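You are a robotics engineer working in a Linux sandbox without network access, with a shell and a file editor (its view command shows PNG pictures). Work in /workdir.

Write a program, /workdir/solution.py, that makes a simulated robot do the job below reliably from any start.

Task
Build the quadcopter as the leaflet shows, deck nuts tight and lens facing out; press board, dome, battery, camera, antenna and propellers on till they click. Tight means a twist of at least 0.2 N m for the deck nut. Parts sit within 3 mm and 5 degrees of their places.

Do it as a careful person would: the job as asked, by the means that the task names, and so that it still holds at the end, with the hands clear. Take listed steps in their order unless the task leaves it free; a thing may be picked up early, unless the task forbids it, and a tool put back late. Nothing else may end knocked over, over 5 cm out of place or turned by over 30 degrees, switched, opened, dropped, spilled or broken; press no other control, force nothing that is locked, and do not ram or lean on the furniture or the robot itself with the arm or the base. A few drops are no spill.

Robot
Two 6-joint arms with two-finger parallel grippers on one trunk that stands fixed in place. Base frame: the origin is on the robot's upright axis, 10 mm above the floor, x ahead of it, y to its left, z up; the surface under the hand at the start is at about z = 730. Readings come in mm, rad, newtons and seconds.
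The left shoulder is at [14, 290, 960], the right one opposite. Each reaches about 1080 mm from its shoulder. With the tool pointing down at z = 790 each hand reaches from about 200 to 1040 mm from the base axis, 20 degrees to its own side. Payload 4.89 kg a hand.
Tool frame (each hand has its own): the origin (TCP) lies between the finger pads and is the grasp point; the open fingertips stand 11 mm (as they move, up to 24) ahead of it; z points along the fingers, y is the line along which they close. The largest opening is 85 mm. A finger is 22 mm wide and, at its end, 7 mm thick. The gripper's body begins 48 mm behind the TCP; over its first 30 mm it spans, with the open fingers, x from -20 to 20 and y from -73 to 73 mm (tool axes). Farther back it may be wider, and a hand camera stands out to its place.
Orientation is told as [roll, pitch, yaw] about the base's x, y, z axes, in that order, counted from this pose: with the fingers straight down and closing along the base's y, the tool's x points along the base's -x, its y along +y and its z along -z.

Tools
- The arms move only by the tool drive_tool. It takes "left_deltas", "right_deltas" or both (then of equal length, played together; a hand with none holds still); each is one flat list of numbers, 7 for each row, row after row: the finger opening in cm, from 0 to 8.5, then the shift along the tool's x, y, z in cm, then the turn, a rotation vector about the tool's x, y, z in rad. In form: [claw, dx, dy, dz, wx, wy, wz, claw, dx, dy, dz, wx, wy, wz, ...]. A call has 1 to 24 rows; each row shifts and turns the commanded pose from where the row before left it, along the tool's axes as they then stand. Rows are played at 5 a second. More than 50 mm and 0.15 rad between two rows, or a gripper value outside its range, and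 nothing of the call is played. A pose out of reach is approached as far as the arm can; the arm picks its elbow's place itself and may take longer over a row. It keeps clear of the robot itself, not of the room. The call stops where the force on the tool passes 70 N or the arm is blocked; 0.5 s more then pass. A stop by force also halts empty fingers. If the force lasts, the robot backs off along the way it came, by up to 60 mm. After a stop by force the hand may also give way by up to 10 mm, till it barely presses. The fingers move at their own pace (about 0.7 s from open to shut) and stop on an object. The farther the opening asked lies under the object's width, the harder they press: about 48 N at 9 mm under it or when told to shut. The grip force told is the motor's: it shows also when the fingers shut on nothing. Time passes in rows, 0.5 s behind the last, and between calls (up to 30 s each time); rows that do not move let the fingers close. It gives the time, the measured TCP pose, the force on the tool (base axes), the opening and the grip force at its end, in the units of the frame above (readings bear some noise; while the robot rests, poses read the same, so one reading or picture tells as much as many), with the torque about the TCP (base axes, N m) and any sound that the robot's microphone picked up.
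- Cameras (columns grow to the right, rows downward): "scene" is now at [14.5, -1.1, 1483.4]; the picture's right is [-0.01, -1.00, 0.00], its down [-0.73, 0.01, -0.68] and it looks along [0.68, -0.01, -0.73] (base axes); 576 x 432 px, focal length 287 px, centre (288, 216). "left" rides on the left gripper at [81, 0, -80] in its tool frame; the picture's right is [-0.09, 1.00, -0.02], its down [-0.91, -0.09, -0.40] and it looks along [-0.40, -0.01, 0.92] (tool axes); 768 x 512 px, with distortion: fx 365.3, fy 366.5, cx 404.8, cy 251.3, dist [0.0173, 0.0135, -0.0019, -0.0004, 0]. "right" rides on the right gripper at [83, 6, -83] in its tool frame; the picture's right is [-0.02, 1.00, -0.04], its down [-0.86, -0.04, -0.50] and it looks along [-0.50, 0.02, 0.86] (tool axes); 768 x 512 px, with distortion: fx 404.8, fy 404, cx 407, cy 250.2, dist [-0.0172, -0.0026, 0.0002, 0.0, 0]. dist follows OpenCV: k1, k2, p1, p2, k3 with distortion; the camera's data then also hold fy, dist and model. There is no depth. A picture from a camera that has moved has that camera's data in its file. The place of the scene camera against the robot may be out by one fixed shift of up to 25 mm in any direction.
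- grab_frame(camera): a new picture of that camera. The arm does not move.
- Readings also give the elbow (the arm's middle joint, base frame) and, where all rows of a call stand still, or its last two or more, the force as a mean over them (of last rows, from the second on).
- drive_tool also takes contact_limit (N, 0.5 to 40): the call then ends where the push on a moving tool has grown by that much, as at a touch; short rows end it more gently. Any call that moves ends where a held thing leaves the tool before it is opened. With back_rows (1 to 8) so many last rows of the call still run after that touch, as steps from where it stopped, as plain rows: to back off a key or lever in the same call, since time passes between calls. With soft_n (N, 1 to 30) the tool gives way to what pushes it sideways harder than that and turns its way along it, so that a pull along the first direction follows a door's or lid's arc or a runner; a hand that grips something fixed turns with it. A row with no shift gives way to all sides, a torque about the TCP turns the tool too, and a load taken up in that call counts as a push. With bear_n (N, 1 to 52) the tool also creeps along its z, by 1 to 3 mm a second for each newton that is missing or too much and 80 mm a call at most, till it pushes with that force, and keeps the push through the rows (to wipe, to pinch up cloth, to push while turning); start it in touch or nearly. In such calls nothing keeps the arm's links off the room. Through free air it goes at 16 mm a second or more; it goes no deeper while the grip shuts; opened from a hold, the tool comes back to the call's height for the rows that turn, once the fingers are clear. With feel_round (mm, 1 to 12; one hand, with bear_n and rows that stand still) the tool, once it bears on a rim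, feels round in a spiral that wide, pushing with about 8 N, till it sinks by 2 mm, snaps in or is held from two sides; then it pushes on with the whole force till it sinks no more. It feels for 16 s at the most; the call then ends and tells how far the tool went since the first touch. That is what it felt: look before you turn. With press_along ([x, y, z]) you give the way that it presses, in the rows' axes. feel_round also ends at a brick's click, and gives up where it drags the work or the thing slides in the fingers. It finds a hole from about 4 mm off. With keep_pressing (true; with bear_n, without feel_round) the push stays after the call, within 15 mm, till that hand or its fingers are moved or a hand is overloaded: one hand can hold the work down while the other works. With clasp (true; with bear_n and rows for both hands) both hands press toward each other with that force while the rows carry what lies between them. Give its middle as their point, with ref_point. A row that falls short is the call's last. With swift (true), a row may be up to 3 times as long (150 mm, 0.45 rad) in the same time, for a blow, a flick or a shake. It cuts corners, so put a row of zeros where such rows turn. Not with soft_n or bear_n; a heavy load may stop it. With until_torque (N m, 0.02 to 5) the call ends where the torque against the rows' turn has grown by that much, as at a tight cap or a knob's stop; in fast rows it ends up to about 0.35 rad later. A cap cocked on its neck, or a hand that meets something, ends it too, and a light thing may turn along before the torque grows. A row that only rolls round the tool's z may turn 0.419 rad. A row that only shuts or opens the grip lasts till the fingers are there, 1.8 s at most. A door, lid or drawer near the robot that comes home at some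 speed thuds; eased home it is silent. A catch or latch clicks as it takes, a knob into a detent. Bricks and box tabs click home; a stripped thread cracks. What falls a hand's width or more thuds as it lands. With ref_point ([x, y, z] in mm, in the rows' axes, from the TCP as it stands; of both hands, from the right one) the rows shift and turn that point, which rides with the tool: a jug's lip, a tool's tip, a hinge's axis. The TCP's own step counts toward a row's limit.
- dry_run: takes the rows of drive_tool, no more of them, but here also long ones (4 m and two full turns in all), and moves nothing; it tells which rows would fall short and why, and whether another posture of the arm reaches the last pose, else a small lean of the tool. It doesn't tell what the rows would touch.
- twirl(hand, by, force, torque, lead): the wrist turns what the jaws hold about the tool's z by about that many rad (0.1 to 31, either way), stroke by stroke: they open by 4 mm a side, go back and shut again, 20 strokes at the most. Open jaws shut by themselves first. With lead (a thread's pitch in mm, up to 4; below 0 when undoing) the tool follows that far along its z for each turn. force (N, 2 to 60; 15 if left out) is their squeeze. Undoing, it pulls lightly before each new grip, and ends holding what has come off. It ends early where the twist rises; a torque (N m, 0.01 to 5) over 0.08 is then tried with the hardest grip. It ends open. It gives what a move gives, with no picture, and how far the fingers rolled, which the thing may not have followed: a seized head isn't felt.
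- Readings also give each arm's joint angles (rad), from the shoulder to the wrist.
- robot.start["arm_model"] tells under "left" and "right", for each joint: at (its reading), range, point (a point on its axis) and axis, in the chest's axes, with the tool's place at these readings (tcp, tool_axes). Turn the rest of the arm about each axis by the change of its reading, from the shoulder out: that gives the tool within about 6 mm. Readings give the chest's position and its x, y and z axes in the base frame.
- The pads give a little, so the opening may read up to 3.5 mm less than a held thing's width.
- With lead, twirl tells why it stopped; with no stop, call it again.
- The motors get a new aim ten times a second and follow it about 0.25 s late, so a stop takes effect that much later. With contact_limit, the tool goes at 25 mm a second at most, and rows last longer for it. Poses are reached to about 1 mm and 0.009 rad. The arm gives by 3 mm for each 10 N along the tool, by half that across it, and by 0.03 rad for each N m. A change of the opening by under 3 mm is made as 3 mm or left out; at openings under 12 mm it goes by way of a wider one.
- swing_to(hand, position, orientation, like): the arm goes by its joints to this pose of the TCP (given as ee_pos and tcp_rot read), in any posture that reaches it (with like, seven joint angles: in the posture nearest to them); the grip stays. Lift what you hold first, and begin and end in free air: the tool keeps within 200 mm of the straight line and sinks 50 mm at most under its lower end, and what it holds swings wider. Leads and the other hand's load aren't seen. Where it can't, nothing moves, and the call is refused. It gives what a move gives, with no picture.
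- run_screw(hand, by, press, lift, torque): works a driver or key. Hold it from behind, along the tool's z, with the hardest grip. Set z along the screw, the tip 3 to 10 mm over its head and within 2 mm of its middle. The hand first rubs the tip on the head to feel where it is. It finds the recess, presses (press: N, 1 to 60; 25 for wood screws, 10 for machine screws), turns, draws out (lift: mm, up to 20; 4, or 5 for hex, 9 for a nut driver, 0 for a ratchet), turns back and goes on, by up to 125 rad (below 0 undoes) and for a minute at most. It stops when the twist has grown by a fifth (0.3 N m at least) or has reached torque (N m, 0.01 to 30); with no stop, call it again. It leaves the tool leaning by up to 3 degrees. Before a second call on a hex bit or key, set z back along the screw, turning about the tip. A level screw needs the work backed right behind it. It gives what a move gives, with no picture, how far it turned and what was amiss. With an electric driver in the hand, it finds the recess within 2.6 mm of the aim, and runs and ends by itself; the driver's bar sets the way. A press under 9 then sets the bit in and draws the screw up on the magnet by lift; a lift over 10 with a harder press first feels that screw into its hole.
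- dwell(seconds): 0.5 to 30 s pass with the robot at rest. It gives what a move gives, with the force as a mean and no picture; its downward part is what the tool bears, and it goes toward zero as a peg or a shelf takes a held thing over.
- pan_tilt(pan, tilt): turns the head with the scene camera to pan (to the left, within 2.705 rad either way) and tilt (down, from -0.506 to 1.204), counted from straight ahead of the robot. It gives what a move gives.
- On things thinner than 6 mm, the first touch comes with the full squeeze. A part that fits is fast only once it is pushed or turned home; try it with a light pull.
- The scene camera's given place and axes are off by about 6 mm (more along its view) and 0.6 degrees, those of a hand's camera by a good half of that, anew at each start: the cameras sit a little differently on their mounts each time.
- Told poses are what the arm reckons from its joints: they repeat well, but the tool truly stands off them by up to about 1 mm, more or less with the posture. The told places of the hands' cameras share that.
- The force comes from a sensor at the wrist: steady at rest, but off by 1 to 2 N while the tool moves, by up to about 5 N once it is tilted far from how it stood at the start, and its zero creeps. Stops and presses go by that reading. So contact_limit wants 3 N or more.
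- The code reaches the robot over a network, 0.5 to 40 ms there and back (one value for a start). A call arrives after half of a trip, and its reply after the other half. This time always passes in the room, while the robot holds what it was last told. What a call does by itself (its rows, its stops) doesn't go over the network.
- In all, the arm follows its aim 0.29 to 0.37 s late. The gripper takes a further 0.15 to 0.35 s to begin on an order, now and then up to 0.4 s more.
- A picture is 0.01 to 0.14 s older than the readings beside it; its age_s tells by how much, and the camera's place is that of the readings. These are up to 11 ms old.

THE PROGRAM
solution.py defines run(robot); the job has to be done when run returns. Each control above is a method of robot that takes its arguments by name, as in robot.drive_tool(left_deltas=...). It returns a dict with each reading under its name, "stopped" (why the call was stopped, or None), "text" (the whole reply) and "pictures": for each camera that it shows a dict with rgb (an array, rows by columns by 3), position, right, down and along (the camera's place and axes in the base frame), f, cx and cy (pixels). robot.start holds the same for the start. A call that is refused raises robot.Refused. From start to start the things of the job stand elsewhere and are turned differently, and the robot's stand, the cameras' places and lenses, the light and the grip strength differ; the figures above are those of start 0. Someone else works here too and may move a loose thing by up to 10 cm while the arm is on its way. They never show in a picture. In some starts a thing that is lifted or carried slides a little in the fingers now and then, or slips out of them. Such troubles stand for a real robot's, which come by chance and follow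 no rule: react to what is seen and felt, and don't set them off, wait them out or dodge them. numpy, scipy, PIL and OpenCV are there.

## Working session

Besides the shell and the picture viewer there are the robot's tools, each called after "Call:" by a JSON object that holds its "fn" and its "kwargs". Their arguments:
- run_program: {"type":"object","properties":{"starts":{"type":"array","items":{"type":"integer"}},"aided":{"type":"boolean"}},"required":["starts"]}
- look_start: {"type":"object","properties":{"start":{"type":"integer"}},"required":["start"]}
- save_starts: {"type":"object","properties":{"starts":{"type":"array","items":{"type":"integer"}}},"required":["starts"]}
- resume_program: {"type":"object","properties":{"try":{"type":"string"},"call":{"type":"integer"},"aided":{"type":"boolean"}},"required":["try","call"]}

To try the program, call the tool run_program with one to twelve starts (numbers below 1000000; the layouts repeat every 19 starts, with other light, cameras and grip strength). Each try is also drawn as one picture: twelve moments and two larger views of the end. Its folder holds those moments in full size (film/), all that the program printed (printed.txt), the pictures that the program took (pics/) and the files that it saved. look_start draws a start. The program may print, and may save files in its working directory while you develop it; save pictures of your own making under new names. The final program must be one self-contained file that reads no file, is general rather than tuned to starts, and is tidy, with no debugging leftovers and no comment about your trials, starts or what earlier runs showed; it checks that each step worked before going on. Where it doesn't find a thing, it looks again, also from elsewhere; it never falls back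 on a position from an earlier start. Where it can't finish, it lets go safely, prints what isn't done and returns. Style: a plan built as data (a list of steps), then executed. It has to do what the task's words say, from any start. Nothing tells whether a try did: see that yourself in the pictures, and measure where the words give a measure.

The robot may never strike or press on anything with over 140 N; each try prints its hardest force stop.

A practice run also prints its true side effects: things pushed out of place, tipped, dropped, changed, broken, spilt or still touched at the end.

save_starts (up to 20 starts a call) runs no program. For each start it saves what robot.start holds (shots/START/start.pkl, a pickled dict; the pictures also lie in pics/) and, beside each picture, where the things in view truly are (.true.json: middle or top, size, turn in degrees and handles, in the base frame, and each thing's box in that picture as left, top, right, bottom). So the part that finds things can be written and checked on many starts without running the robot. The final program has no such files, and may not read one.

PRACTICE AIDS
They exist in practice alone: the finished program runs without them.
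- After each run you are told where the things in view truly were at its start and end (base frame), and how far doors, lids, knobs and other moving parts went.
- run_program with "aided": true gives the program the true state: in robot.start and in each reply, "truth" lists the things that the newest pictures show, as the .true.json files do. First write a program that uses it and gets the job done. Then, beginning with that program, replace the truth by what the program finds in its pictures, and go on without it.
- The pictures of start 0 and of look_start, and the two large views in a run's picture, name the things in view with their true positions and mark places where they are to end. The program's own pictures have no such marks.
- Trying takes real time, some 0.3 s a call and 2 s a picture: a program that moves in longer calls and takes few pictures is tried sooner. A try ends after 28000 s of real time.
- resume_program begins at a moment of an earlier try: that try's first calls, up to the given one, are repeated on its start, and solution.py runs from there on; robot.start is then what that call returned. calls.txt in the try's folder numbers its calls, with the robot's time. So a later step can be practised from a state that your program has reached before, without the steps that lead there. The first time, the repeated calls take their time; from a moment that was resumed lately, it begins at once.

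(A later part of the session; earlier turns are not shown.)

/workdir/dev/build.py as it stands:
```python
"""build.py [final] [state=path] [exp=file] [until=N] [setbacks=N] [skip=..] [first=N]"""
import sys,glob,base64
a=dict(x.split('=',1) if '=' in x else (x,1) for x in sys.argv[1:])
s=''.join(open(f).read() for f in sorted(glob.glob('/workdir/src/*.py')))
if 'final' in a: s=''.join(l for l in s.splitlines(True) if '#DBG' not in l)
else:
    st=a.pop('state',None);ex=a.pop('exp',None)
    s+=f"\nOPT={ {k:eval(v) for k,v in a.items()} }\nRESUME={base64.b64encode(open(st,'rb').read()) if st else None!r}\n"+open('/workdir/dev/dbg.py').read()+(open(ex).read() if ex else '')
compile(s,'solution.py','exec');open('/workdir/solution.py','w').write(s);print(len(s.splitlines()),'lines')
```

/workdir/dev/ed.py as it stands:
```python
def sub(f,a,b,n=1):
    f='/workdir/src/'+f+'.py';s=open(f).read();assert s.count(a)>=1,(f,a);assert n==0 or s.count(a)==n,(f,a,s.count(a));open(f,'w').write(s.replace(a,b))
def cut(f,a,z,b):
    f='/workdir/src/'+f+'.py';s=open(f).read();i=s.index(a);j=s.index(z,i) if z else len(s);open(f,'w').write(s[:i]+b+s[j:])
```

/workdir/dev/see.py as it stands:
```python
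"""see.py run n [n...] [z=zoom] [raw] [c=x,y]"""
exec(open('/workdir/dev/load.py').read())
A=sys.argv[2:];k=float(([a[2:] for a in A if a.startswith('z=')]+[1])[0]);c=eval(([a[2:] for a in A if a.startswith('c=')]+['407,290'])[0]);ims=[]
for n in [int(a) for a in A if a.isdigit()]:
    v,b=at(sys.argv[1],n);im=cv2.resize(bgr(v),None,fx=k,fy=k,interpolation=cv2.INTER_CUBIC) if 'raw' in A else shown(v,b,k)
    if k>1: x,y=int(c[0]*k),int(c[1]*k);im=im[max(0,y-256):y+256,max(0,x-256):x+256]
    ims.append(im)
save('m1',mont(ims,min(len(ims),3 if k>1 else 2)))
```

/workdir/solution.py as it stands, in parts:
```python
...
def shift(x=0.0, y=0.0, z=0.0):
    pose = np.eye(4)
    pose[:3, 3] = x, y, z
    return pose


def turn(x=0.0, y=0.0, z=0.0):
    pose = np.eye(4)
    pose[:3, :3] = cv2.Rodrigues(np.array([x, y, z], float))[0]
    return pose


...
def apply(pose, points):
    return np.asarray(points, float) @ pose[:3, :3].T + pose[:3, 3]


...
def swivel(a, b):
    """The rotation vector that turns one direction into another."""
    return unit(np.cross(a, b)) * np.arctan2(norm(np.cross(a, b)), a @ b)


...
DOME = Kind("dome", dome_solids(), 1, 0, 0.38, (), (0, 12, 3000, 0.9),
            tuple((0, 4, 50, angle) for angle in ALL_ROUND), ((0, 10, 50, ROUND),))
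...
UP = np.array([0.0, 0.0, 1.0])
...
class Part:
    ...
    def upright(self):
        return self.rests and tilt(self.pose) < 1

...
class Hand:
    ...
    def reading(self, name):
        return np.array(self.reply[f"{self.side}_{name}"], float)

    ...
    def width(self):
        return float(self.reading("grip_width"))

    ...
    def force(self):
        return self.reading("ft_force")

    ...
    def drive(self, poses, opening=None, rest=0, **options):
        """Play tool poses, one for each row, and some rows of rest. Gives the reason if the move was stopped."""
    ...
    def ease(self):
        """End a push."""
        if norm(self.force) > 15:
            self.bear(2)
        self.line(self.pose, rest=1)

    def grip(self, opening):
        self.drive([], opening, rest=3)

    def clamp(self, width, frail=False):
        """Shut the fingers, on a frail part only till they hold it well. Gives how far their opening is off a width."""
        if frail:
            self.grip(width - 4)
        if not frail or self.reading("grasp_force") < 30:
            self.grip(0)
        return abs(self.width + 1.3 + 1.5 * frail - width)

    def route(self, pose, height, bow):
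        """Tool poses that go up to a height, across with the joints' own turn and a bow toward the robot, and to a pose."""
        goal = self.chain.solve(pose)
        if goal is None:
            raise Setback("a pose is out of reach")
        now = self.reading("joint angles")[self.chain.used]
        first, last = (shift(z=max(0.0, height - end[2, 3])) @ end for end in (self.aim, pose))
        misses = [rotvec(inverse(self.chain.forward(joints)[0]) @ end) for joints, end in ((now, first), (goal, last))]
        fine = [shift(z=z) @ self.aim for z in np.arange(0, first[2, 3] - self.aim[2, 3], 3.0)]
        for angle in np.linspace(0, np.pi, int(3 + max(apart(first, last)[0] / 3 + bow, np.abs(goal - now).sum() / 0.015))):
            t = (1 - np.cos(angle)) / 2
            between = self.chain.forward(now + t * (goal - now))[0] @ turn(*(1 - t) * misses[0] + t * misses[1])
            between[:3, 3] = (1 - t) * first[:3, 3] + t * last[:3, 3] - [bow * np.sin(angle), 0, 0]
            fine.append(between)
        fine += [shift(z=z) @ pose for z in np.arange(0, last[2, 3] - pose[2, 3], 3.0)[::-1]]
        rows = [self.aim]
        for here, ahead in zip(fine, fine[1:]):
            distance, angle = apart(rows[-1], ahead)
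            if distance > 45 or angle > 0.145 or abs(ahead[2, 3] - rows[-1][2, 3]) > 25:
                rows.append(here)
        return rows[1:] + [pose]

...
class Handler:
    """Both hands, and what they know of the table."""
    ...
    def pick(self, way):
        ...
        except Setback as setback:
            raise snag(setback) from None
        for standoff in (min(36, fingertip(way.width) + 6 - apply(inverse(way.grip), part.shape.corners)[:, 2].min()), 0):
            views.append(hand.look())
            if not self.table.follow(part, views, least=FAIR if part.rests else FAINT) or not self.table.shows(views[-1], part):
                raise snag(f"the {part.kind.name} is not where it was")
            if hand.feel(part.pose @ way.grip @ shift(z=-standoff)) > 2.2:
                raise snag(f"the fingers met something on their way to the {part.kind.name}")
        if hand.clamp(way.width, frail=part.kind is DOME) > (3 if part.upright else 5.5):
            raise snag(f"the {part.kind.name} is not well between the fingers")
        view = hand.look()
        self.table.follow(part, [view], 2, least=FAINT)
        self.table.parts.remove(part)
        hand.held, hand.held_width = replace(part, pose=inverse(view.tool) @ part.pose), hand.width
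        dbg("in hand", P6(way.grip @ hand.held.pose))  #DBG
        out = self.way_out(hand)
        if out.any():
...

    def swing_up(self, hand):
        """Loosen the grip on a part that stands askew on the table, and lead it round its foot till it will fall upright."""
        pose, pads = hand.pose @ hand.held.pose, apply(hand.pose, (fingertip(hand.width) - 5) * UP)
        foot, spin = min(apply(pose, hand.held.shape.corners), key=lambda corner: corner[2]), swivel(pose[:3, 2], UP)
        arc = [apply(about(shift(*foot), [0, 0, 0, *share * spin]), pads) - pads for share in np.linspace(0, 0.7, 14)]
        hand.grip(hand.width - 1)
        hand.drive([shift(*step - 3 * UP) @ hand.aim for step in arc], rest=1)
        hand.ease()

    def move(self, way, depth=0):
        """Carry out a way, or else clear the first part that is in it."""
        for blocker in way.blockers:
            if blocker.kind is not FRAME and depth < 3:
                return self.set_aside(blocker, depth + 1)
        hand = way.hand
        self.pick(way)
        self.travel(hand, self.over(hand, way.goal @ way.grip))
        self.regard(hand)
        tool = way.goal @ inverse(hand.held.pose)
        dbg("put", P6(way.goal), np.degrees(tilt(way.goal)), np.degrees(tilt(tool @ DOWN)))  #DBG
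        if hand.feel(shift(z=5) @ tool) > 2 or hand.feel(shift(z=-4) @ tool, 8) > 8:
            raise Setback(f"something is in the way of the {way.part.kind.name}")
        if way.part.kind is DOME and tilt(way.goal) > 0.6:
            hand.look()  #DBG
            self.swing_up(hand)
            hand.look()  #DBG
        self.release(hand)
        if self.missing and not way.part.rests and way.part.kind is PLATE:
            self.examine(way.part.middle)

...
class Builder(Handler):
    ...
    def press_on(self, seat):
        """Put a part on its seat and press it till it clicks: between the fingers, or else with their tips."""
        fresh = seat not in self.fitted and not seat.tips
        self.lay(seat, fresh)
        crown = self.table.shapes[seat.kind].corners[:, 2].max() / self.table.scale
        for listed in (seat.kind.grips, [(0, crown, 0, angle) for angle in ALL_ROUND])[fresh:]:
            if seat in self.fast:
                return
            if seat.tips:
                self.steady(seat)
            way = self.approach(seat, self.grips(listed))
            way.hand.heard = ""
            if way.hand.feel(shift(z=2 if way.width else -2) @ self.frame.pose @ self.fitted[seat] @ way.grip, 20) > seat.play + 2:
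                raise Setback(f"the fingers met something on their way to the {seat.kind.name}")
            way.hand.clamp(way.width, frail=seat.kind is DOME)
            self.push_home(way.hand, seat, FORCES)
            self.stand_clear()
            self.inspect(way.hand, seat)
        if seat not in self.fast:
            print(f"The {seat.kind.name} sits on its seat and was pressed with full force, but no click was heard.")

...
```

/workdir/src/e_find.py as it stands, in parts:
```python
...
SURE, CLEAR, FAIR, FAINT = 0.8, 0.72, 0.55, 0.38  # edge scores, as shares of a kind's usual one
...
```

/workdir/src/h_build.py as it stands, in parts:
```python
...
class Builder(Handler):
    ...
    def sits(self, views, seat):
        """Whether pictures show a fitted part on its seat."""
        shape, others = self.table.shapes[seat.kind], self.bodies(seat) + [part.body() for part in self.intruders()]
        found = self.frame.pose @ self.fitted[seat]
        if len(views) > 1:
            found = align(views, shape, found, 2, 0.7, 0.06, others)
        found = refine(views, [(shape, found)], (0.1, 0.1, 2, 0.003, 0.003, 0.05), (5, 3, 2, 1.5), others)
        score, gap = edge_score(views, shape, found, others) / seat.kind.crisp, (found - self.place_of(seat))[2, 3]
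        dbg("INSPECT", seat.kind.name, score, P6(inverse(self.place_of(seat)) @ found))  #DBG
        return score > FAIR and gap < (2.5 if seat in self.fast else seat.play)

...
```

```bash
cd /workdir && python dev/see.py 031_start42 1190 1196 1200 1204 raw; dev/lg 031_start42 1186 1191 130;  dev/lg 031_start42 1280 1298 130
```

```text
[1186] follow dome 1.35 [-0.08 0.13 0.06 -0.12 0.03 0.66] False
[1187] . l 2284.9 [796.6 -12.5 772.3] F [4.7 0.1 1.9] Tz -0.54 w 56.4 0.1
[1188] . l 2286.8 [796.7 -12.4 772.6] F [4.6 0.2 2.1] Tz -0.54 w 44.9 19.5
[1189] . l 2288.8 [796.8 -11.8 772.9] F [4.6 0.2 2.2] Tz -0.56 w 42.2 80.5
[1190] follow dome 1.06 [ 1.21 -1.03 1.27 -1.99 1.24 -3.3 ] False
[1190] in hand [ 0.77 -1.68 1.59 -2.25 1.17 -3.59]
[1191] . l 2290.1 [796.8 -11.8 792.8] F [ 5.1 -0.5 1. ] Tz -0.63 w 42.2 80.1
[1280] follow dome 1.58 [-0.06 -0.03 0.07 0.09 0.13 1.93] False
[1281] . r 2527.0 [642. 79.6 774.7] F [ 0.6 -0.2 0. ] Tz 0.02 w 56.4 0.1
[1282] . r 2528.9 [642.1 79.8 775.1] F [ 0.4 -0.7 2.7] Tz 0.03 w 44.9 18.2
[1283] . r 2530.9 [641.8 79.8 775.6] F [ 0.1 -1. 2.3] Tz 0.05 w 42.2 80.6
[1284] follow dome 1.68 [-0.67 -0.63 -0.07 -0.49 -0.55 -1.33] False
[1284] in hand [-1.56 -0.7 1.12 -0.17 -0.49 -1.19]
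[1285] . r 2532.2 [641.8 79.9 795.1] F [ 0.3 -0.5 -0.6] Tz 0.04 w 42.2 80.5
[1286] . r 2536.9 [692.4 132.8 834.5] F [ 1.7 -0.2 -1.5] Tz 0.2 w 42.2 80.7
[1287] regard 0.902 [-0.23 -0.94 -0. 0. 0. -0. ]
[1287] slid? 1.23 [-0.87 0.18 0.48 0.03 -0.19 -0.73]
[1287] SLID 1.17 [-0.87 0.18 0.48 0.03 -0.19 -0.73]
[1287] put [687.6 139.1 757.54 -31.24 -48.85 -41.21] 56.61 74.71
[1288] . r 2540.7 [694. 131.9 767.5] F [ 1.4 -0.3 -1.1] Tz 0.15 w 42.2 80.0
[1289] . r 2542.0 [694.4 132. 767.1] F [-0.4 -2.2 5.1] Tz -0.06 w 42.2 80.3 the force on the tool changed by as much as was asked;
[1291] . r 2544.2 [694.8 132.2 767.5] F [ 1.7 -0.4 -1.4] Tz 0.17 w 41.5 0.2
[1292] . r 2547.9 [701.1 125.9 763.3] F [-7.6 8.7 19.4] Tz 0.14 w 41.1 0.1
[1293] . r 2549.7 [702.4 122.7 766.5] F [1.8 2.6 4.5] Tz 0.36 w 41.1 0.0
[1294] . r 2550.8 [702.9 122.5 766.7] F [2.3 0.9 3.1] Tz 0.28 w 41.1 0.0
[1296] . r 2553.2 [702.7 122.3 766.3] F [ 1.7 0.2 -1.3] Tz 0.21 w 51.3 0.0
[1297] . r 2554.7 [724.3 91.6 776.3] F [ 1.6 0.1 -1.4] Tz 0.19 w 51.3 0.1
[1297] EXAMINE [689.31 140.37 769.26]
[1298] . r 2560.1 [ 328.9 -559.2 1021.1] F [ 0.4 -0.7 -0.9] Tz 0.03 w 51.3 0.1
```

View /workdir/v/m1.png

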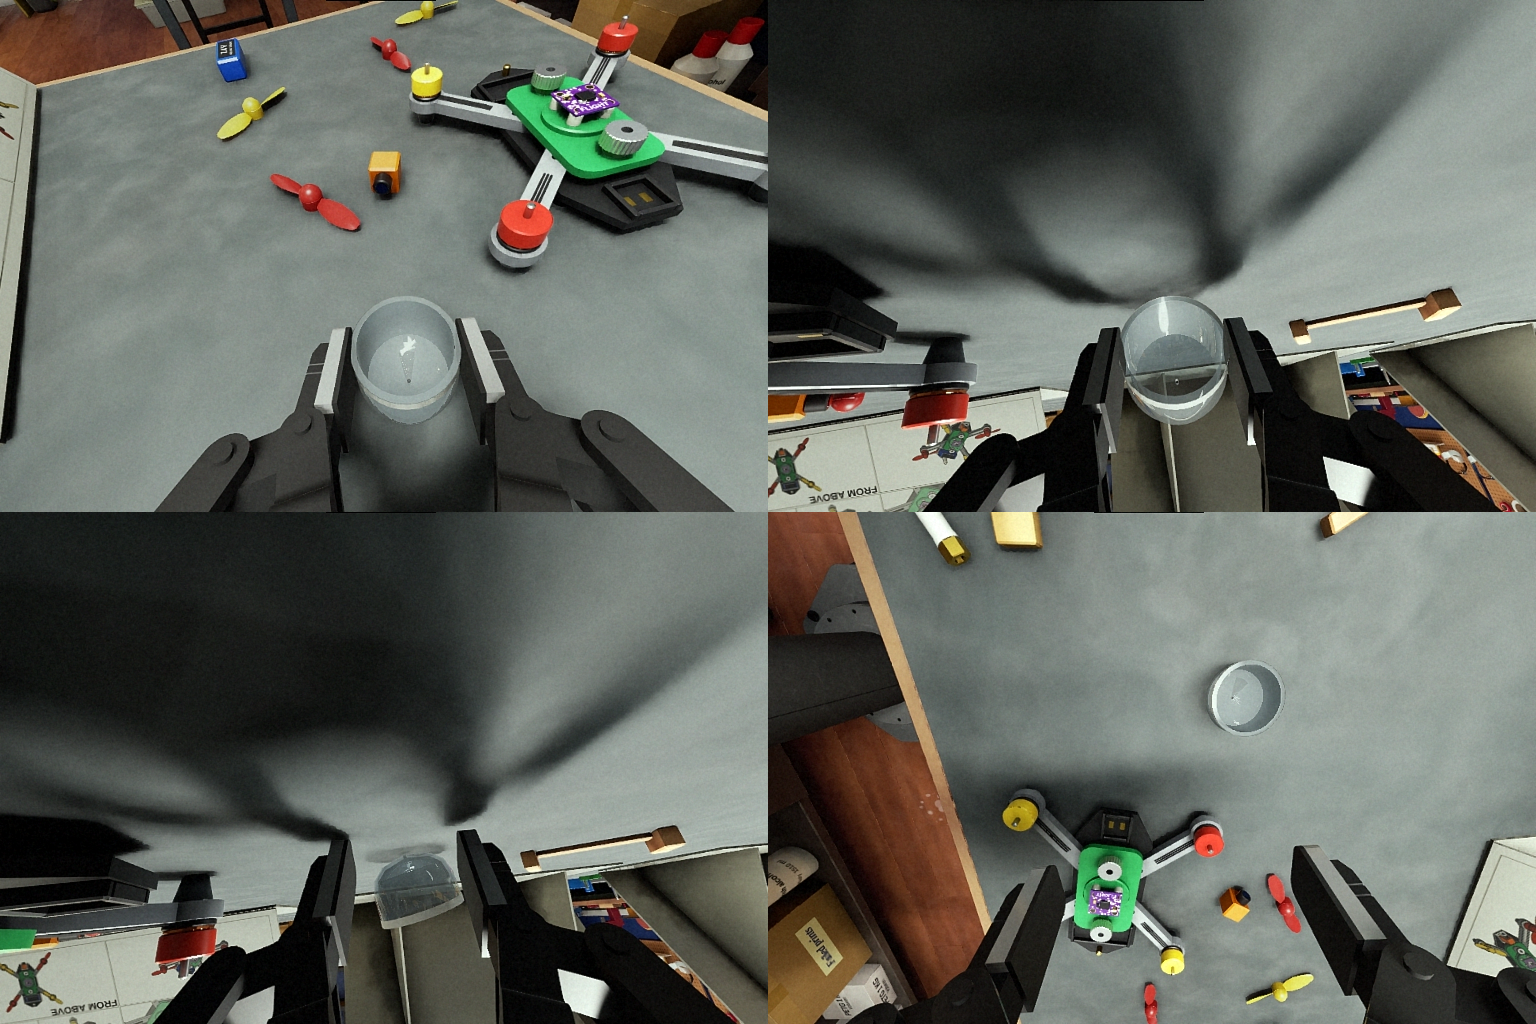

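```bash
cd /workdir && cat > /tmp/e.py <<'E'
exec(open('/workdir/dev/ed.py').read())
cut('f_hand','    def clamp(','    def route(','''    def clamp(self, width, enough=0):
        """Shut the fingers, or squeeze only a little if that gives enough force. Gives how far their opening is off a width."""
        if enough:
            self.grip(width - 4)
        if not 0 < enough < self.reading("grasp_force"):
            self.grip(0)
        return abs(self.width + (2.8 if enough else 1.3) - width)

''')
sub('h_build','way.hand.clamp(way.width, frail=seat.kind is DOME)','way.hand.clamp(way.width, 30 * (seat.kind is DOME))')
sub('g_handle','hand.clamp(way.width, frail=part.kind is DOME) >','hand.clamp(way.width, (30 if part.upright else 8) * (part.kind is DOME)) >')
cut('g_handle','    def swing_up(','    def move(','''    def swing_up(self, hand):
        """Lead a lightly held part that stands askew on the table round its foot, till it will fall upright."""
        pose = hand.pose @ hand.held.pose
        foot, pads = min(apply(pose, hand.held.shape.corners), key=lambda corner: corner[2]), apply(pose, 10 * UP)
        arc = [apply(turn(*share * swivel(pose[:3, 2], UP)), pads - foot) + foot - pads for share in np.linspace(0, 0.7, 14)]
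        hand.drive([shift(*step - 2 * UP) @ hand.aim for step in arc], rest=1)
        hand.ease()

''')
E
python /tmp/e.py && python dev/build.py state=runs/030_start42/state1180.z calls=1181 setbacks=1 && cat >> solution.py <<'E'
_mv=Handler.move;_n=[0]
def _mv2(s,w,d=0):
    _mv(s,w,d);_n[0]+=1
    if _n[0]>=2: raise Quit
Handler.move=_mv2
E
tail -5 solution.py > dev/exp7.py
```

```text
2325 lines
```

Call:
{"fn": "resume_program", "kwargs": {"try": "030_start42", "call": 1180}}

```text
start 42: the program ran to its end; ended at 2359 s after 50 calls; force stops 0; side effects: none; picture: runs/032_start42/film.png
truly, at the start (base frame, mm): quadcopter frame middle [668.0, 18.0, 754.0], turned -103.0 degrees; red motor arm middle [653.0, 406.0, 755.0], turned -38.0 degrees; yellow motor arm middle [641.0, 264.0, 761.0], turned -5.0 degrees; red motor arm middle [632.0, 205.0, 761.0], turned -9.0 degrees; yellow motor arm middle [554.0, 266.0, 755.0], turned 90.0 degrees; deck plate middle [824.0, 315.0, 746.0], turned -67.0 degrees; deck nut middle [722.0, 128.0, 745.0], turned 170.0 degrees; deck nut middle [858.0, 76.0, 745.0], turned -161.0 degrees; flight board middle [757.0, 100.0, 744.0], turned 92.0 degrees; clear dome middle [879.0, -63.0, 755.0], turned -167.0 degrees; flight battery middle [807.0, -388.0, 749.0], turned -98.0 degrees; flight camera middle [748.0, -140.0, 749.0], turned 147.0 degrees; stub antenna middle [560.0, 152.0, 745.0], turned 118.0 degrees; red propeller middle [796.0, -152.0, 747.0], turned 115.0 degrees; yellow propeller middle [580.0, -381.0, 747.0], turned 3.0 degrees; red propeller middle [743.0, -186.0, 747.0], turned -36.0 degrees
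truly, at the end (base frame, mm): quadcopter frame middle [627.0, -119.0, 754.0], turned 169.0 degrees; red motor arm middle [574.0, -144.0, 761.0], turned -148.0 degrees; yellow motor arm middle [665.0, -163.0, 761.0], turned -57.0 degrees; red motor arm middle [683.0, -73.0, 760.0], turned 34.0 degrees; yellow motor arm middle [594.0, -54.0, 760.0], turned 122.0 degrees; deck plate middle [629.0, -108.0, 766.0], turned -11.0 degrees; deck nut middle [622.0, -144.0, 771.0], turned -83.0 degrees; deck nut middle [636.0, -73.0, 770.0], turned -29.0 degrees; clear dome middle [629.0, -108.0, 780.0], turned -46.0 degrees; flight battery middle [807.0, -388.0, 749.0], turned -98.0 degrees; flight camera middle [748.0, -140.0, 749.0], turned 147.0 degrees; stub antenna middle [560.0, 152.0, 745.0], turned 118.0 degrees; red propeller middle [796.0, -152.0, 747.0], turned 115.0 degrees; yellow propeller middle [580.0, -381.0, 747.0], turned 3.0 degrees; red propeller middle [660.0, -316.0, 747.0], turned -90.0 degrees; yellow propeller middle [808.0, -286.0, 747.0], turned -144.0 degrees
```

```bash
cd /workdir && dev/ev 032_start42 1100 1500 "====="; dev/lg 032_start42 1187 1202 130
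```

```text
[1180] ===== 11 press the dome on cpu 1.56
[1180] pick dome left 7.3 [ 791 -26 770 -108 130 9.73] grip [ -16 -2.19 0.32 6.9 -105 5.23]
[1192] put [683 46 759 -8.81 67 0 ] 67 39
[1210] HUNT dome [654 43 754] [(7.52, 1.22, 0
[1210] pick dome left 0.35 [654 43 738 0 0 -80] grip [ 0 0 24 0 0 60 ]
[1230] ===== 12 press the antenna on cpu 99
[1187] . l 2285.1 [795.9 -12.6 772.6] F [4.7 0.1 1.9] Tz -0.56 w 56.4 0.1
[1188] . l 2286.8 [796. -12.4 772.8] F [5. 0.1 2.4] Tz -0.59 w 44.9 18.1
[1189] follow dome 1.36 [ 1.04 0.22 1.97 -2.44 0.81 -6.72] False
[1189] in hand [-0.02 -0.56 2.27 -2.23 0.78 -6.82]
[1190] . l 2288.2 [796.1 -12.2 792.4] F [ 4.7 -0.6 1.1] Tz -0.58 w 44.9 19.0
[1191] . l 2292.8 [676.2 45. 847.4] F [-3. 0.8 -1.2] Tz -0.11 w 44.9 17.8
[1192] regard 1.2 [-0. 0.16 0. -0. -0. 0. ]
[1192] put [683.4 46.08 759.64 -8.81 67.14 0. ] 67.71 39.65
[1193] . l 2296.6 [674.9 42.6 779.7] F [-2.9 1. -1.7] Tz -0.17 w 44.9 18.1
[1194] . l 2298.5 [675. 42.7 773.9] F [-2.6 1.1 -0.6] Tz -0.17 w 44.9 19.2 the force on the tool changed by as much as was asked; 
[1196] . l 2302.2 [657.5 39.8 769.7] F [0.2 1.8 9.1] Tz -0.16 w 44.9 17.9
[1197] . l 2303.4 [657.3 39.8 769.6] F [-2.5 1.6 -1.4] Tz -0.17 w 44.9 18.7
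[1199] . l 2305.3 [657.3 39.8 769.6] F [-2.6 1.5 -1.6] Tz -0.19 w 54.1 0.4
[1200] . l 2306.9 [631.7 32.9 800.4] F [-2.9 1.2 -2.1] Tz -0.18 w 54.1 0.1
[1200] EXAMINE [680.21 44.28 761.55]
[1201] . l 2310.7 [678.6 20.3 889.9] F [ 0.8 -0.9 0.5] Tz 0.01 w 84.7 0.0
```

```bash
cd /workdir && ls runs | tail -4 && grep -n "hand.look()  #DBG" src/*.py; dev/lg 030_start42 926 945 150 | grep -v "^\[[0-9]*\] \."; grep -h "INSPECT" runs/02[5-9]*/log.txt runs/030*/log.txt | awk '{k=$3; s=$4; if (s !~ /^[0-9-]/) {k=$3" "$4; s=$5}; print k","s}' | sort -t, -k1,1 -k2,2n | awk -F, '{a[$1]=a[$1]" "$2; n[$1]++} END{for(k in a) print k, n[k], substr(a[k],1,60)}'
```

```text
030_start42
030_start46
031_start42
032_start42
src/g_handle.py:424:            hand.look()  #DBG
src/g_handle.py:426:            hand.look()  #DBG
[930] follow frame 1.03 [ 0.42 0.55 -0. 0. 0. -1.11] True
[930] host None [-0.29 0.2 0. -0. -0. 0.41] 0.45
[930] INSPECT deck nut 0.54 [-0. -0.07 0.35 0.01 -0.01 -0.06]
[930] SETBACK the deck nut does not seem to sit on its seat
[930] ===== 8 recover cpu 416.67
[934] EXAMINE [671.7 -44.5 832.8]
yellow propeller 10  0.97 0.986 1.008 1.01 1.03 1.06 1.07 1.08 1.11 1.14
red propeller 11  0.931 0.94 0.959 1.01 1.03 1.03 1.03 1.05 1.07 1.08 1.09
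deck plate 18  0.974 0.984 1.01 1.01 1.01 1.02 1.02 1.06 1.07 1.08 1.08 1.
camera 12  0.76 0.79 0.86 0.93 0.954 0.966 0.974 1.03 1.08 1.12 1.14 1
battery 10  0.972 0.975 1.007 1.02 1.04 1.05 1.07 1.09 1.09 1.18
board 10  1.03 1.07 1.16 1.16 1.17 1.18 1.19 1.25 1.28 1.31
red arm 49  0.54 0.69 0.945 0.98 0.995 1.008 1.02 1.02 1.04 1.05 1.05 1
antenna 13  0.09 0.13 0.71 0.81 0.82 0.898 0.914 0.93 1.11 1.12 1.16 1.
yellow arm 50  0.19 1.04 1.06 1.06 1.07 1.08 1.09 1.09 1.1 1.11 1.11 1.11 
dome 10  1.13 1.21 1.27 1.36 1.36 1.37 1.38 1.47 1.58 1.59
deck nut 49  -0.0 0.0 0.42 0.54 0.78 0.87 0.89 0.892 0.894 0.92 0.962 0.
```

```bash
cd /workdir && grep -n "does not go on" runs/030_start46/log.txt; dev/lg 030_start46 1674 1776 150 | grep -E "GAP|ENTERED|pick|in hand|SLID|host" | cut -c1-130 | head -50
```

```text
2294:[1774] SETBACK the dome does not go on to its seat
[1674] pick dome right 0.34 [ 763.88 -240.26 742.53 -0. 0. -77.73] grip [ 0. 0. 24.83 0. 0. 90. ]
[1682] in hand [ 1.42 -0.77 -0.63 -0.21 -0.35 -0.94]
[1685] host deck plate [ 0.18 0.05 0. 0. -0. -0.05] 0.65
[1687] SLID 0.58 [ 3.29 0.2 -5.52 0.01 -0.81 -0.01]
[1687] host deck plate [-0.01 -0.04 -0. 0. 0. 0. ] 0.6
[1691] GAP dome [0 0] [ 0.35 0.25 6.24 0.83 -0.23 -0.05] 6.24
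[1693] host deck plate [ 0.04 -0.05 -0. -0. 0. 0.07] 0.6
[1697] GAP dome [0 0] [-0.21 0.58 6.45 -0.71 -0.25 -0.23] 6.45
[1699] host deck plate [ 0.01 -0.05 0. 0. -0. 0.1 ] 0.61
[1702] GAP dome [0.8 0. ] [0.82 0.19 6.17 0.31 0.16 0.23] 6.17
[1704] host deck plate [-0.05 0.04 -0. -0. 0. -0.09] 0.62
[1709] GAP dome [0. 0.8] [-0.53 1.03 5.98 0.2 -0.07 -0.23] 5.98
[1711] host deck plate [ 0.05 -0.04 0. 0. -0. 0.09] 0.62
[1716] GAP dome [-0.8 0. ] [-1.09 0.17 6.17 0.37 -0.07 0.39] 6.17
[1718] host deck plate [-0.04 0.03 -0. 0. 0. -0.06] 0.64
[1724] GAP dome [-0. -0.8] [ 0.4 -0.58 6.19 0.09 -0.07 0.07] 6.19
[1726] host deck plate [-0.02 0.04 -0. -0. 0. -0.06] 0.63
[1730] GAP dome [1.4 0. ] [ 1.86 0.4 6.28 0.2 -0.07 0.32] 6.28
[1732] host deck plate [-0.06 -0.05 -0. -0. 0. 0.08] 0.61
[1736] GAP dome [0.99 0.99] [ 0.84 1.02 6. 0.03 -0.19 -0.22] 6.0
[1738] host deck plate [ 0.07 0.01 -0. 0. 0. 0.02] 0.62
[1741] GAP dome [0. 1.4] [-0.59 1.23 6.28 0.14 0.16 0.11] 6.28
[1743] host deck plate [-0.01 0. 0. 0. 0. -0.01] 0.63
[1747] GAP dome [-0.99 0.99] [-1.1 0.37 6.12 -0.31 -0.19 -0.01] 6.12
[1749] host deck plate [-0.06 0. -0. -0. 0. -0. ] 0.62
[1754] GAP dome [-1.4 0. ] [-1.62 -0.29 6.26 0.31 0.33 -0.03] 6.26
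[1756] host deck plate [ 0.08 0.04 0. 0. -0. -0.04] 0.62
[1761] GAP dome [-0.99 -0.99] [-1.09 -0.75 6.3 -0.03 -0.19 0.22] 6.3
[1763] host deck plate [-0.02 -0.03 0. 0. 0. 0.05] 0.63
[1767] GAP dome [-0. -1.4] [ 0.47 -0.75 6.11 -0.2 -0.08 -0.18] 6.11
[1769] host deck plate [-0.01 0.01 0. 0. -0. -0.02] 0.62
[1773] GAP dome [ 0.99 -0.99] [ 0.84 -0.46 6.09 0.03 0.04 0. ] 6.09
```

```bash
cd /workdir && sed -i '/^            hand.look()  #DBG$/d' src/g_handle.py; dev/lg 030_start46 1678 1700 130 | grep -vE "follow frame|host"; python dev/see.py 030_start46 1685 1687 1693 z=2.5 c=407,340
```

```text
[1678] follow dome 0.978 [ 0.03 0.04 0. 0. -0. -0. ] True
[1679] . r 2593.3 [ 764. -239.5 767.5] F [-0.1 0.2 0. ] Tz 0.04 w 57.1 0.0
[1680] . r 2595.1 [ 764. -239.5 767.8] F [-0.2 0.2 0.6] Tz 0.04 w 47.2 17.1
[1681] . r 2596.9 [ 763.8 -239.6 768.1] F [-1. -0.5 3.6] Tz 0.04 w 44.9 77.9
[1682] follow dome 0.61 [ 0.64 -0.52 -0. -0. -0. -1.09] True
[1682] in hand [ 1.42 -0.77 -0.63 -0.21 -0.35 -0.94]
[1683] . r 2598.0 [ 763.6 -239.6 786.9] F [-0.9 0.1 -1.1] Tz 0.0 w 44.9 77.6
[1684] . r 2601.3 [508.9 64.1 840.3] F [-0.5 -0.1 -1. ] Tz 0.02 w 44.9 77.9
[1685] regard 0.68 [ 0.02 -0.06 0. 0. -0. 0. ]
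[1686] . r 2604.3 [508.9 64.2 802.7] F [-0.9 0.4 0.2] Tz 0.02 w 47.9 83.8
[1687] regard 0.46 [-0.15 0.27 -0. -0. 0. -0. ]
[1687] slid? 0.74 [ 3.29 0.2 -5.52 0.01 -0.81 -0.01]
[1687] SLID 0.58 [ 3.29 0.2 -5.52 0.01 -0.81 -0.01]
[1688] . r 2606.0 [509.5 67.7 795.2] F [ 0. -0.1 -0.2] Tz 0.04 w 47.9 84.4
[1689] . r 2607.0 [509.9 66.7 795.1] F [ 0.4 1.5 -0.5] Tz 0.02 w 47.9 83.9
[1690] . r 2608.0 [509.9 66.8 794.6] F [0.2 0.5 0. ] Tz 0.02 w 47.9 83.8 the force on the tool changed by as much as was asked; th
[1691] . r 2609.6 [509.9 66.9 794.6] F [0.7 1.1 8.2] Tz 0.02 w 47.9 83.9
[1691] GAP dome [0 0] [ 0.35 0.25 6.24 0.83 -0.23 -0.05] 6.24
[1692] . r 2610.6 [509.9 67.1 794.8] F [-0.5 0.8 -0.2] Tz 0.02 w 47.9 83.4
[1693] regard 0.64 [ 0.09 0. 0. 0. -0. -0. ]
[1694] . r 2612.0 [509.3 69.3 795. ] F [ 1.3 -3.3 2.4] Tz 0.04 w 47.9 83.7
[1695] . r 2613.0 [509.2 71.3 795. ] F [ 0.6 -3.5 2.3] Tz 0.03 w 47.9 84.2
[1696] . r 2614.1 [509.2 71.6 795. ] F [ 0.7 -2.5 1.2] Tz 0.03 w 47.9 83.4 the force on the tool changed by as much as was asked; 
[1697] . r 2615.7 [509. 71.7 794.7] F [ 1.1 -4.7 8.8] Tz 0.03 w 47.9 84.0
[1697] GAP dome [0 0] [-0.21 0.58 6.45 -0.71 -0.25 -0.23] 6.45
[1698] . r 2616.7 [509. 71.5 795.4] F [ 0.6 -0.9 -1.1] Tz 0.01 w 47.9 83.5
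[1699] regard 0.71 [ 0.04 -0.05 0. 0. -0. -0. ]
[1700] . r 2618.3 [509.1 74.2 794.8] F [ 0. -1.5 -0.3] Tz 0.01 w 47.9 84.1
```

View /workdir/v/m1.png

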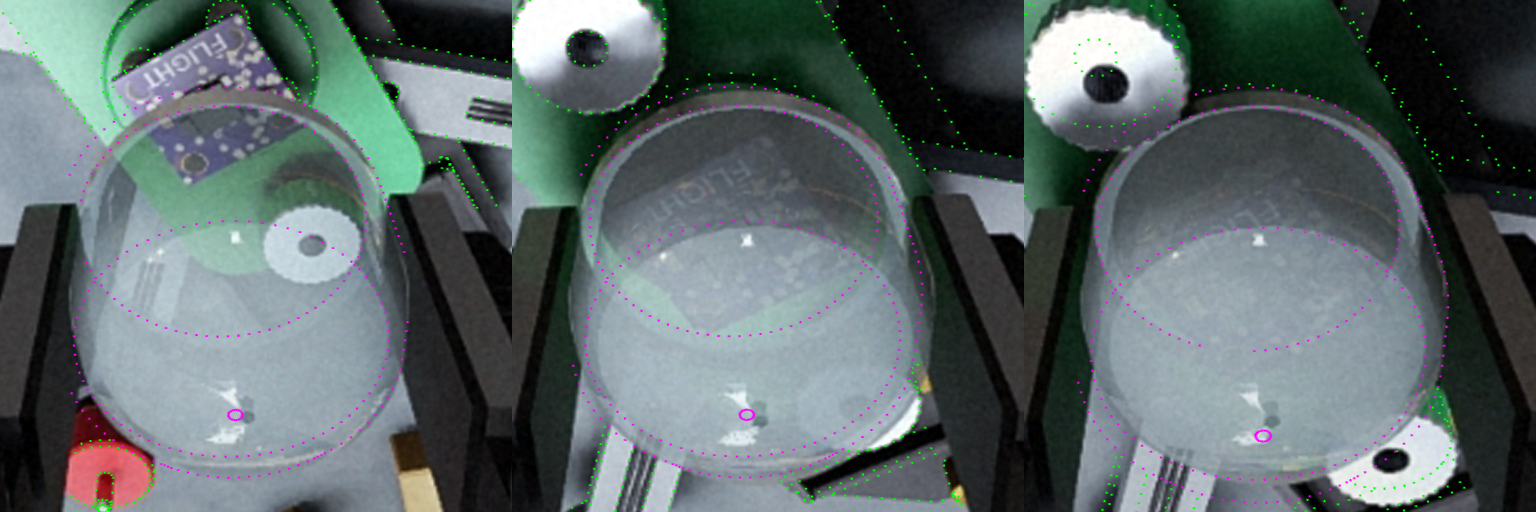

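```bash
cd /workdir && for f in runs/02[5-9]*/log.txt runs/03*/log.txt; do awk -v f=$f '/pick dome/{on=1;n=0;s=""} on&&/ \. /{n++; if(n>=3){for(i=1;i<=NF;i++) if($i=="w" && $(i+2)>3) s=s" "$(i+1)"/"$(i+2)}} on&&/follow dome/{fs=$4} on&&/in hand/{print substr(f,6,11),$1,s,"fit",fs,$4,$5,$6,$7;on=0}' $f; done | head -30; dev/lg 032_start42 1210 1230 130 | grep -vE "follow frame|host"
```

```text
025_start0/ [485]  46.4/46.6 fit 0.56 [ 0.65 1.12 -0.28
026_start41 [643]  43.5/70.3 fit 0.81 [ 0.91 1.16 -1.13
026_start46 [772]  44.9/75.8 fit 0.49 [-0.71 0.67 -0.16 0.18
027_start45 [595]  46.0/41.1 fit 0.77 [-0.33 0.43 -0.99 -0.09
029_start52 [543]  48.5/14.5 45.2/72.0 fit 0.59 [ 0.13 -0.19 -0.18
029_start53 [604]  49.2/19.1 48.5/39.3 fit 0.75 [ 0.25 -0.24 -0.46
029_start56 [578]  44.8/16.4 42.5/66.2 fit 0.49 [ 0.32 1.14 -0.21
030_start42 [1163]  45.2/13.5 41.5/82.6 fit 0.71 [-0.4 -0.28 -0.93 -0.19
030_start42 [1190]  44.9/19.7 42.2/81.0 fit 0.909 [0.65 1.12 1.39 0.55
030_start42 [1215]  45.2/19.7 42.5/80.9 fit 0.69 [-1.61 1.89 0.43 -0.46
030_start42 [1240]  45.2/18.4 42.2/82.6 fit 0.54 [ 1.52 -0.3 -0.61
030_start42 [1288]  44.9/19.0 42.2/80.7 fit 0.79 [ 1.41 -1.1 0.28
030_start42 [1315]  45.2/19.9 42.2/81.4 fit 1.09 [-1.85 1.34 0.16 1.56
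030_start46 [1658]  46.9/18.0 44.9/77.9 fit 0.56 [-0.18 -1.42 -0.55 -0.1
030_start46 [1682]  47.2/17.1 44.9/77.9 fit 0.61 [ 1.42 -0.77 -0.63
030_start46 [1839]  46.9/18.3 44.9/77.5 fit 0.61 [-0.9 1.44 -0.37 -0.24
031_start42 [1190]  44.9/19.5 42.2/80.5 fit 1.06 [ 0.77 -1.68 1.59
031_start42 [1221]  45.2/20.0 42.5/81.0 fit 0.89 [-2.42 0.04 1.53 -1.19
031_start42 [1251]  44.9/12.3 41.1/83.6 fit 0.949 [ 2.72 -1.11 1.11
031_start42 [1284]  44.9/18.2 42.2/80.6 fit 1.68 [-1.56 -0.7 1.12 -0.17
032_start42 [1189]  44.9/18.1 fit 1.36 [-0.02 -0.56 2.27 -2.23
032_start42 [1218]  45.6/15.8 42.2/83.2 fit 0.62 [ 0.06 0.04 -0.74
[1210] follow antenna 0.969 [ 0.01 0.41 -0.14 0.1 -0. 0.01] True
[1210] follow red propeller 0.982 [ 0.52 0.01 -0. 0. -0. 0.06] True
[1210] follow red propeller 1.04 [ 0.26 0.24 -0. 0. -0. -0. ] True
[1210] follow camera 1.08 [-0.26 0.4 0. 0. -0. 0.04] True
[1210] HUNT dome [654. 43.04 754.09] [(7.52, 1.22, 0), (7.49, 1.21, 0), (7.49, 1.21, 0), (7.49, 1.21, 0), (7.48, 1.21, 0), (7.48, 
[1210] pick dome left 0.35 [654.02 43.09 738.08 0. -0. -80.01] grip [ 0. 0. 24.89 0. 0. 60. ]
[1211] . l 2334.2 [653.6 43.2 834. ] F [ 1.1 -0.5 0.6] Tz 0.04 w 56.1 0.1
[1212] follow dome 1.008 [-0.12 -0.26 -0. -0. 0. -1.43] True
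[1213] . l 2336.8 [653.9 43.2 797.2] F [ 1.2 -0.8 1. ] Tz 0.04 w 56.1 0.1
[1214] follow dome 0.971 [ 0.14 0.05 0. -0. -0. -2.13] True
[1215] . l 2339.4 [654. 43. 762.9] F [ 0.8 -1.1 1.1] Tz 0.04 w 56.1 0.1
[1216] . l 2341.3 [654. 43. 763.1] F [ 0.9 -1. 1.8] Tz 0.04 w 45.6 15.8
[1217] . l 2343.2 [654.2 42.8 763.7] F [ 1.5 -1. 3.8] Tz 0.03 w 42.2 83.2
[1218] follow dome 0.62 [ 0.18 0.27 -0. 0. 0. -2.49] True
[1218] in hand [ 0.06 0.04 -0.74 0.02 0.01 -2.55]
[1219] . l 2344.6 [654.3 43. 783. ] F [ 0.7 -1.1 0. ] Tz 0.02 w 42.2 83.3
[1220] . l 2347.1 [ 628.7 -109.9 835.2] F [ 0.9 -0.4 0.8] Tz 0.02 w 42.5 76.9
[1221] regard 0.72 [ 0.37 0. -0. -0. 0. 0. ]
[1222] . l 2350.1 [ 628.4 -109.6 797.8] F [ 0.9 -1.1 1. ] Tz 0.04 w 47.3 85.5
[1223] regard 1.02 [-0.46 -0.05 -0. 0. 0. -0. ]
[1224] . l 2351.7 [ 628.3 -108.8 795.6] F [ 0.7 -0.9 0.7] Tz 0.05 w 47.3 85.6
[1225] . l 2354.0 [ 628.1 -108.7 788.1] F [ 1.2 -0.7 0. ] Tz 0.03 w 47.3 85.6 the force on the tool changed by as much as was aske
[1225] GAP dome [0 0] [ 0.09 -0.27 -0.89 0.17 -0.2 -0.06] 0.0
[1226] regard 0.78 [-0.08 -0.02 -0. 0. 0. -0. ]
[1226] ENTERED [ 0.37 0.59 -0.89 0.17 -0.2 -0.05]
[1227] . l 2355.5 [ 628.2 -108.8 788.2] F [ 1. -0.9 -0.7] Tz 0.03 w 47.3 85.6
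[1228] . l 2357.4 [ 628.6 -108.7 789. ] F [ 0.8 -1.1 1. ] Tz 0.04 w 51.7 0.0
[1229] . l 2359.0 [ 628.6 -109. 829.2] F [ 0.8 -1. 0.7] Tz -0.01 w 51.7 0.0
[1230] INSPECT dome 1.32 [0.02 0. 0.1 0.01 0.01 0.5 ]
[1230] ===== 12 press the antenna on cpu 99.58
[1230] END
```

```bash
cd /workdir && cat > /tmp/e.py <<'E'
exec(open('/workdir/dev/ed.py').read())
cut('f_hand','    def clamp(','    def route(','''    def clamp(self, width, enough=0):
        """Shut the fingers; if some force is enough, only step by step till they have it. Gives how far they are off a width."""
        for opening in (width - 4, width - 7.5, 0) if enough and width else (0,):
            self.grip(opening)
            if self.reading("grasp_force") > enough:
                break
        return abs(self.width + (2.8 if enough else 1.3) - width)

''')
sub('h_build','''        return score > FAIR and gap < (2.5 if seat in self.fast else seat.play)''','''        return score > FAINT and gap < 2.5 if seat in self.fast else score > FAIR and gap < seat.play''')
E
python /tmp/e.py && python dev/build.py calls=2000
```

```text
2323 lines
```

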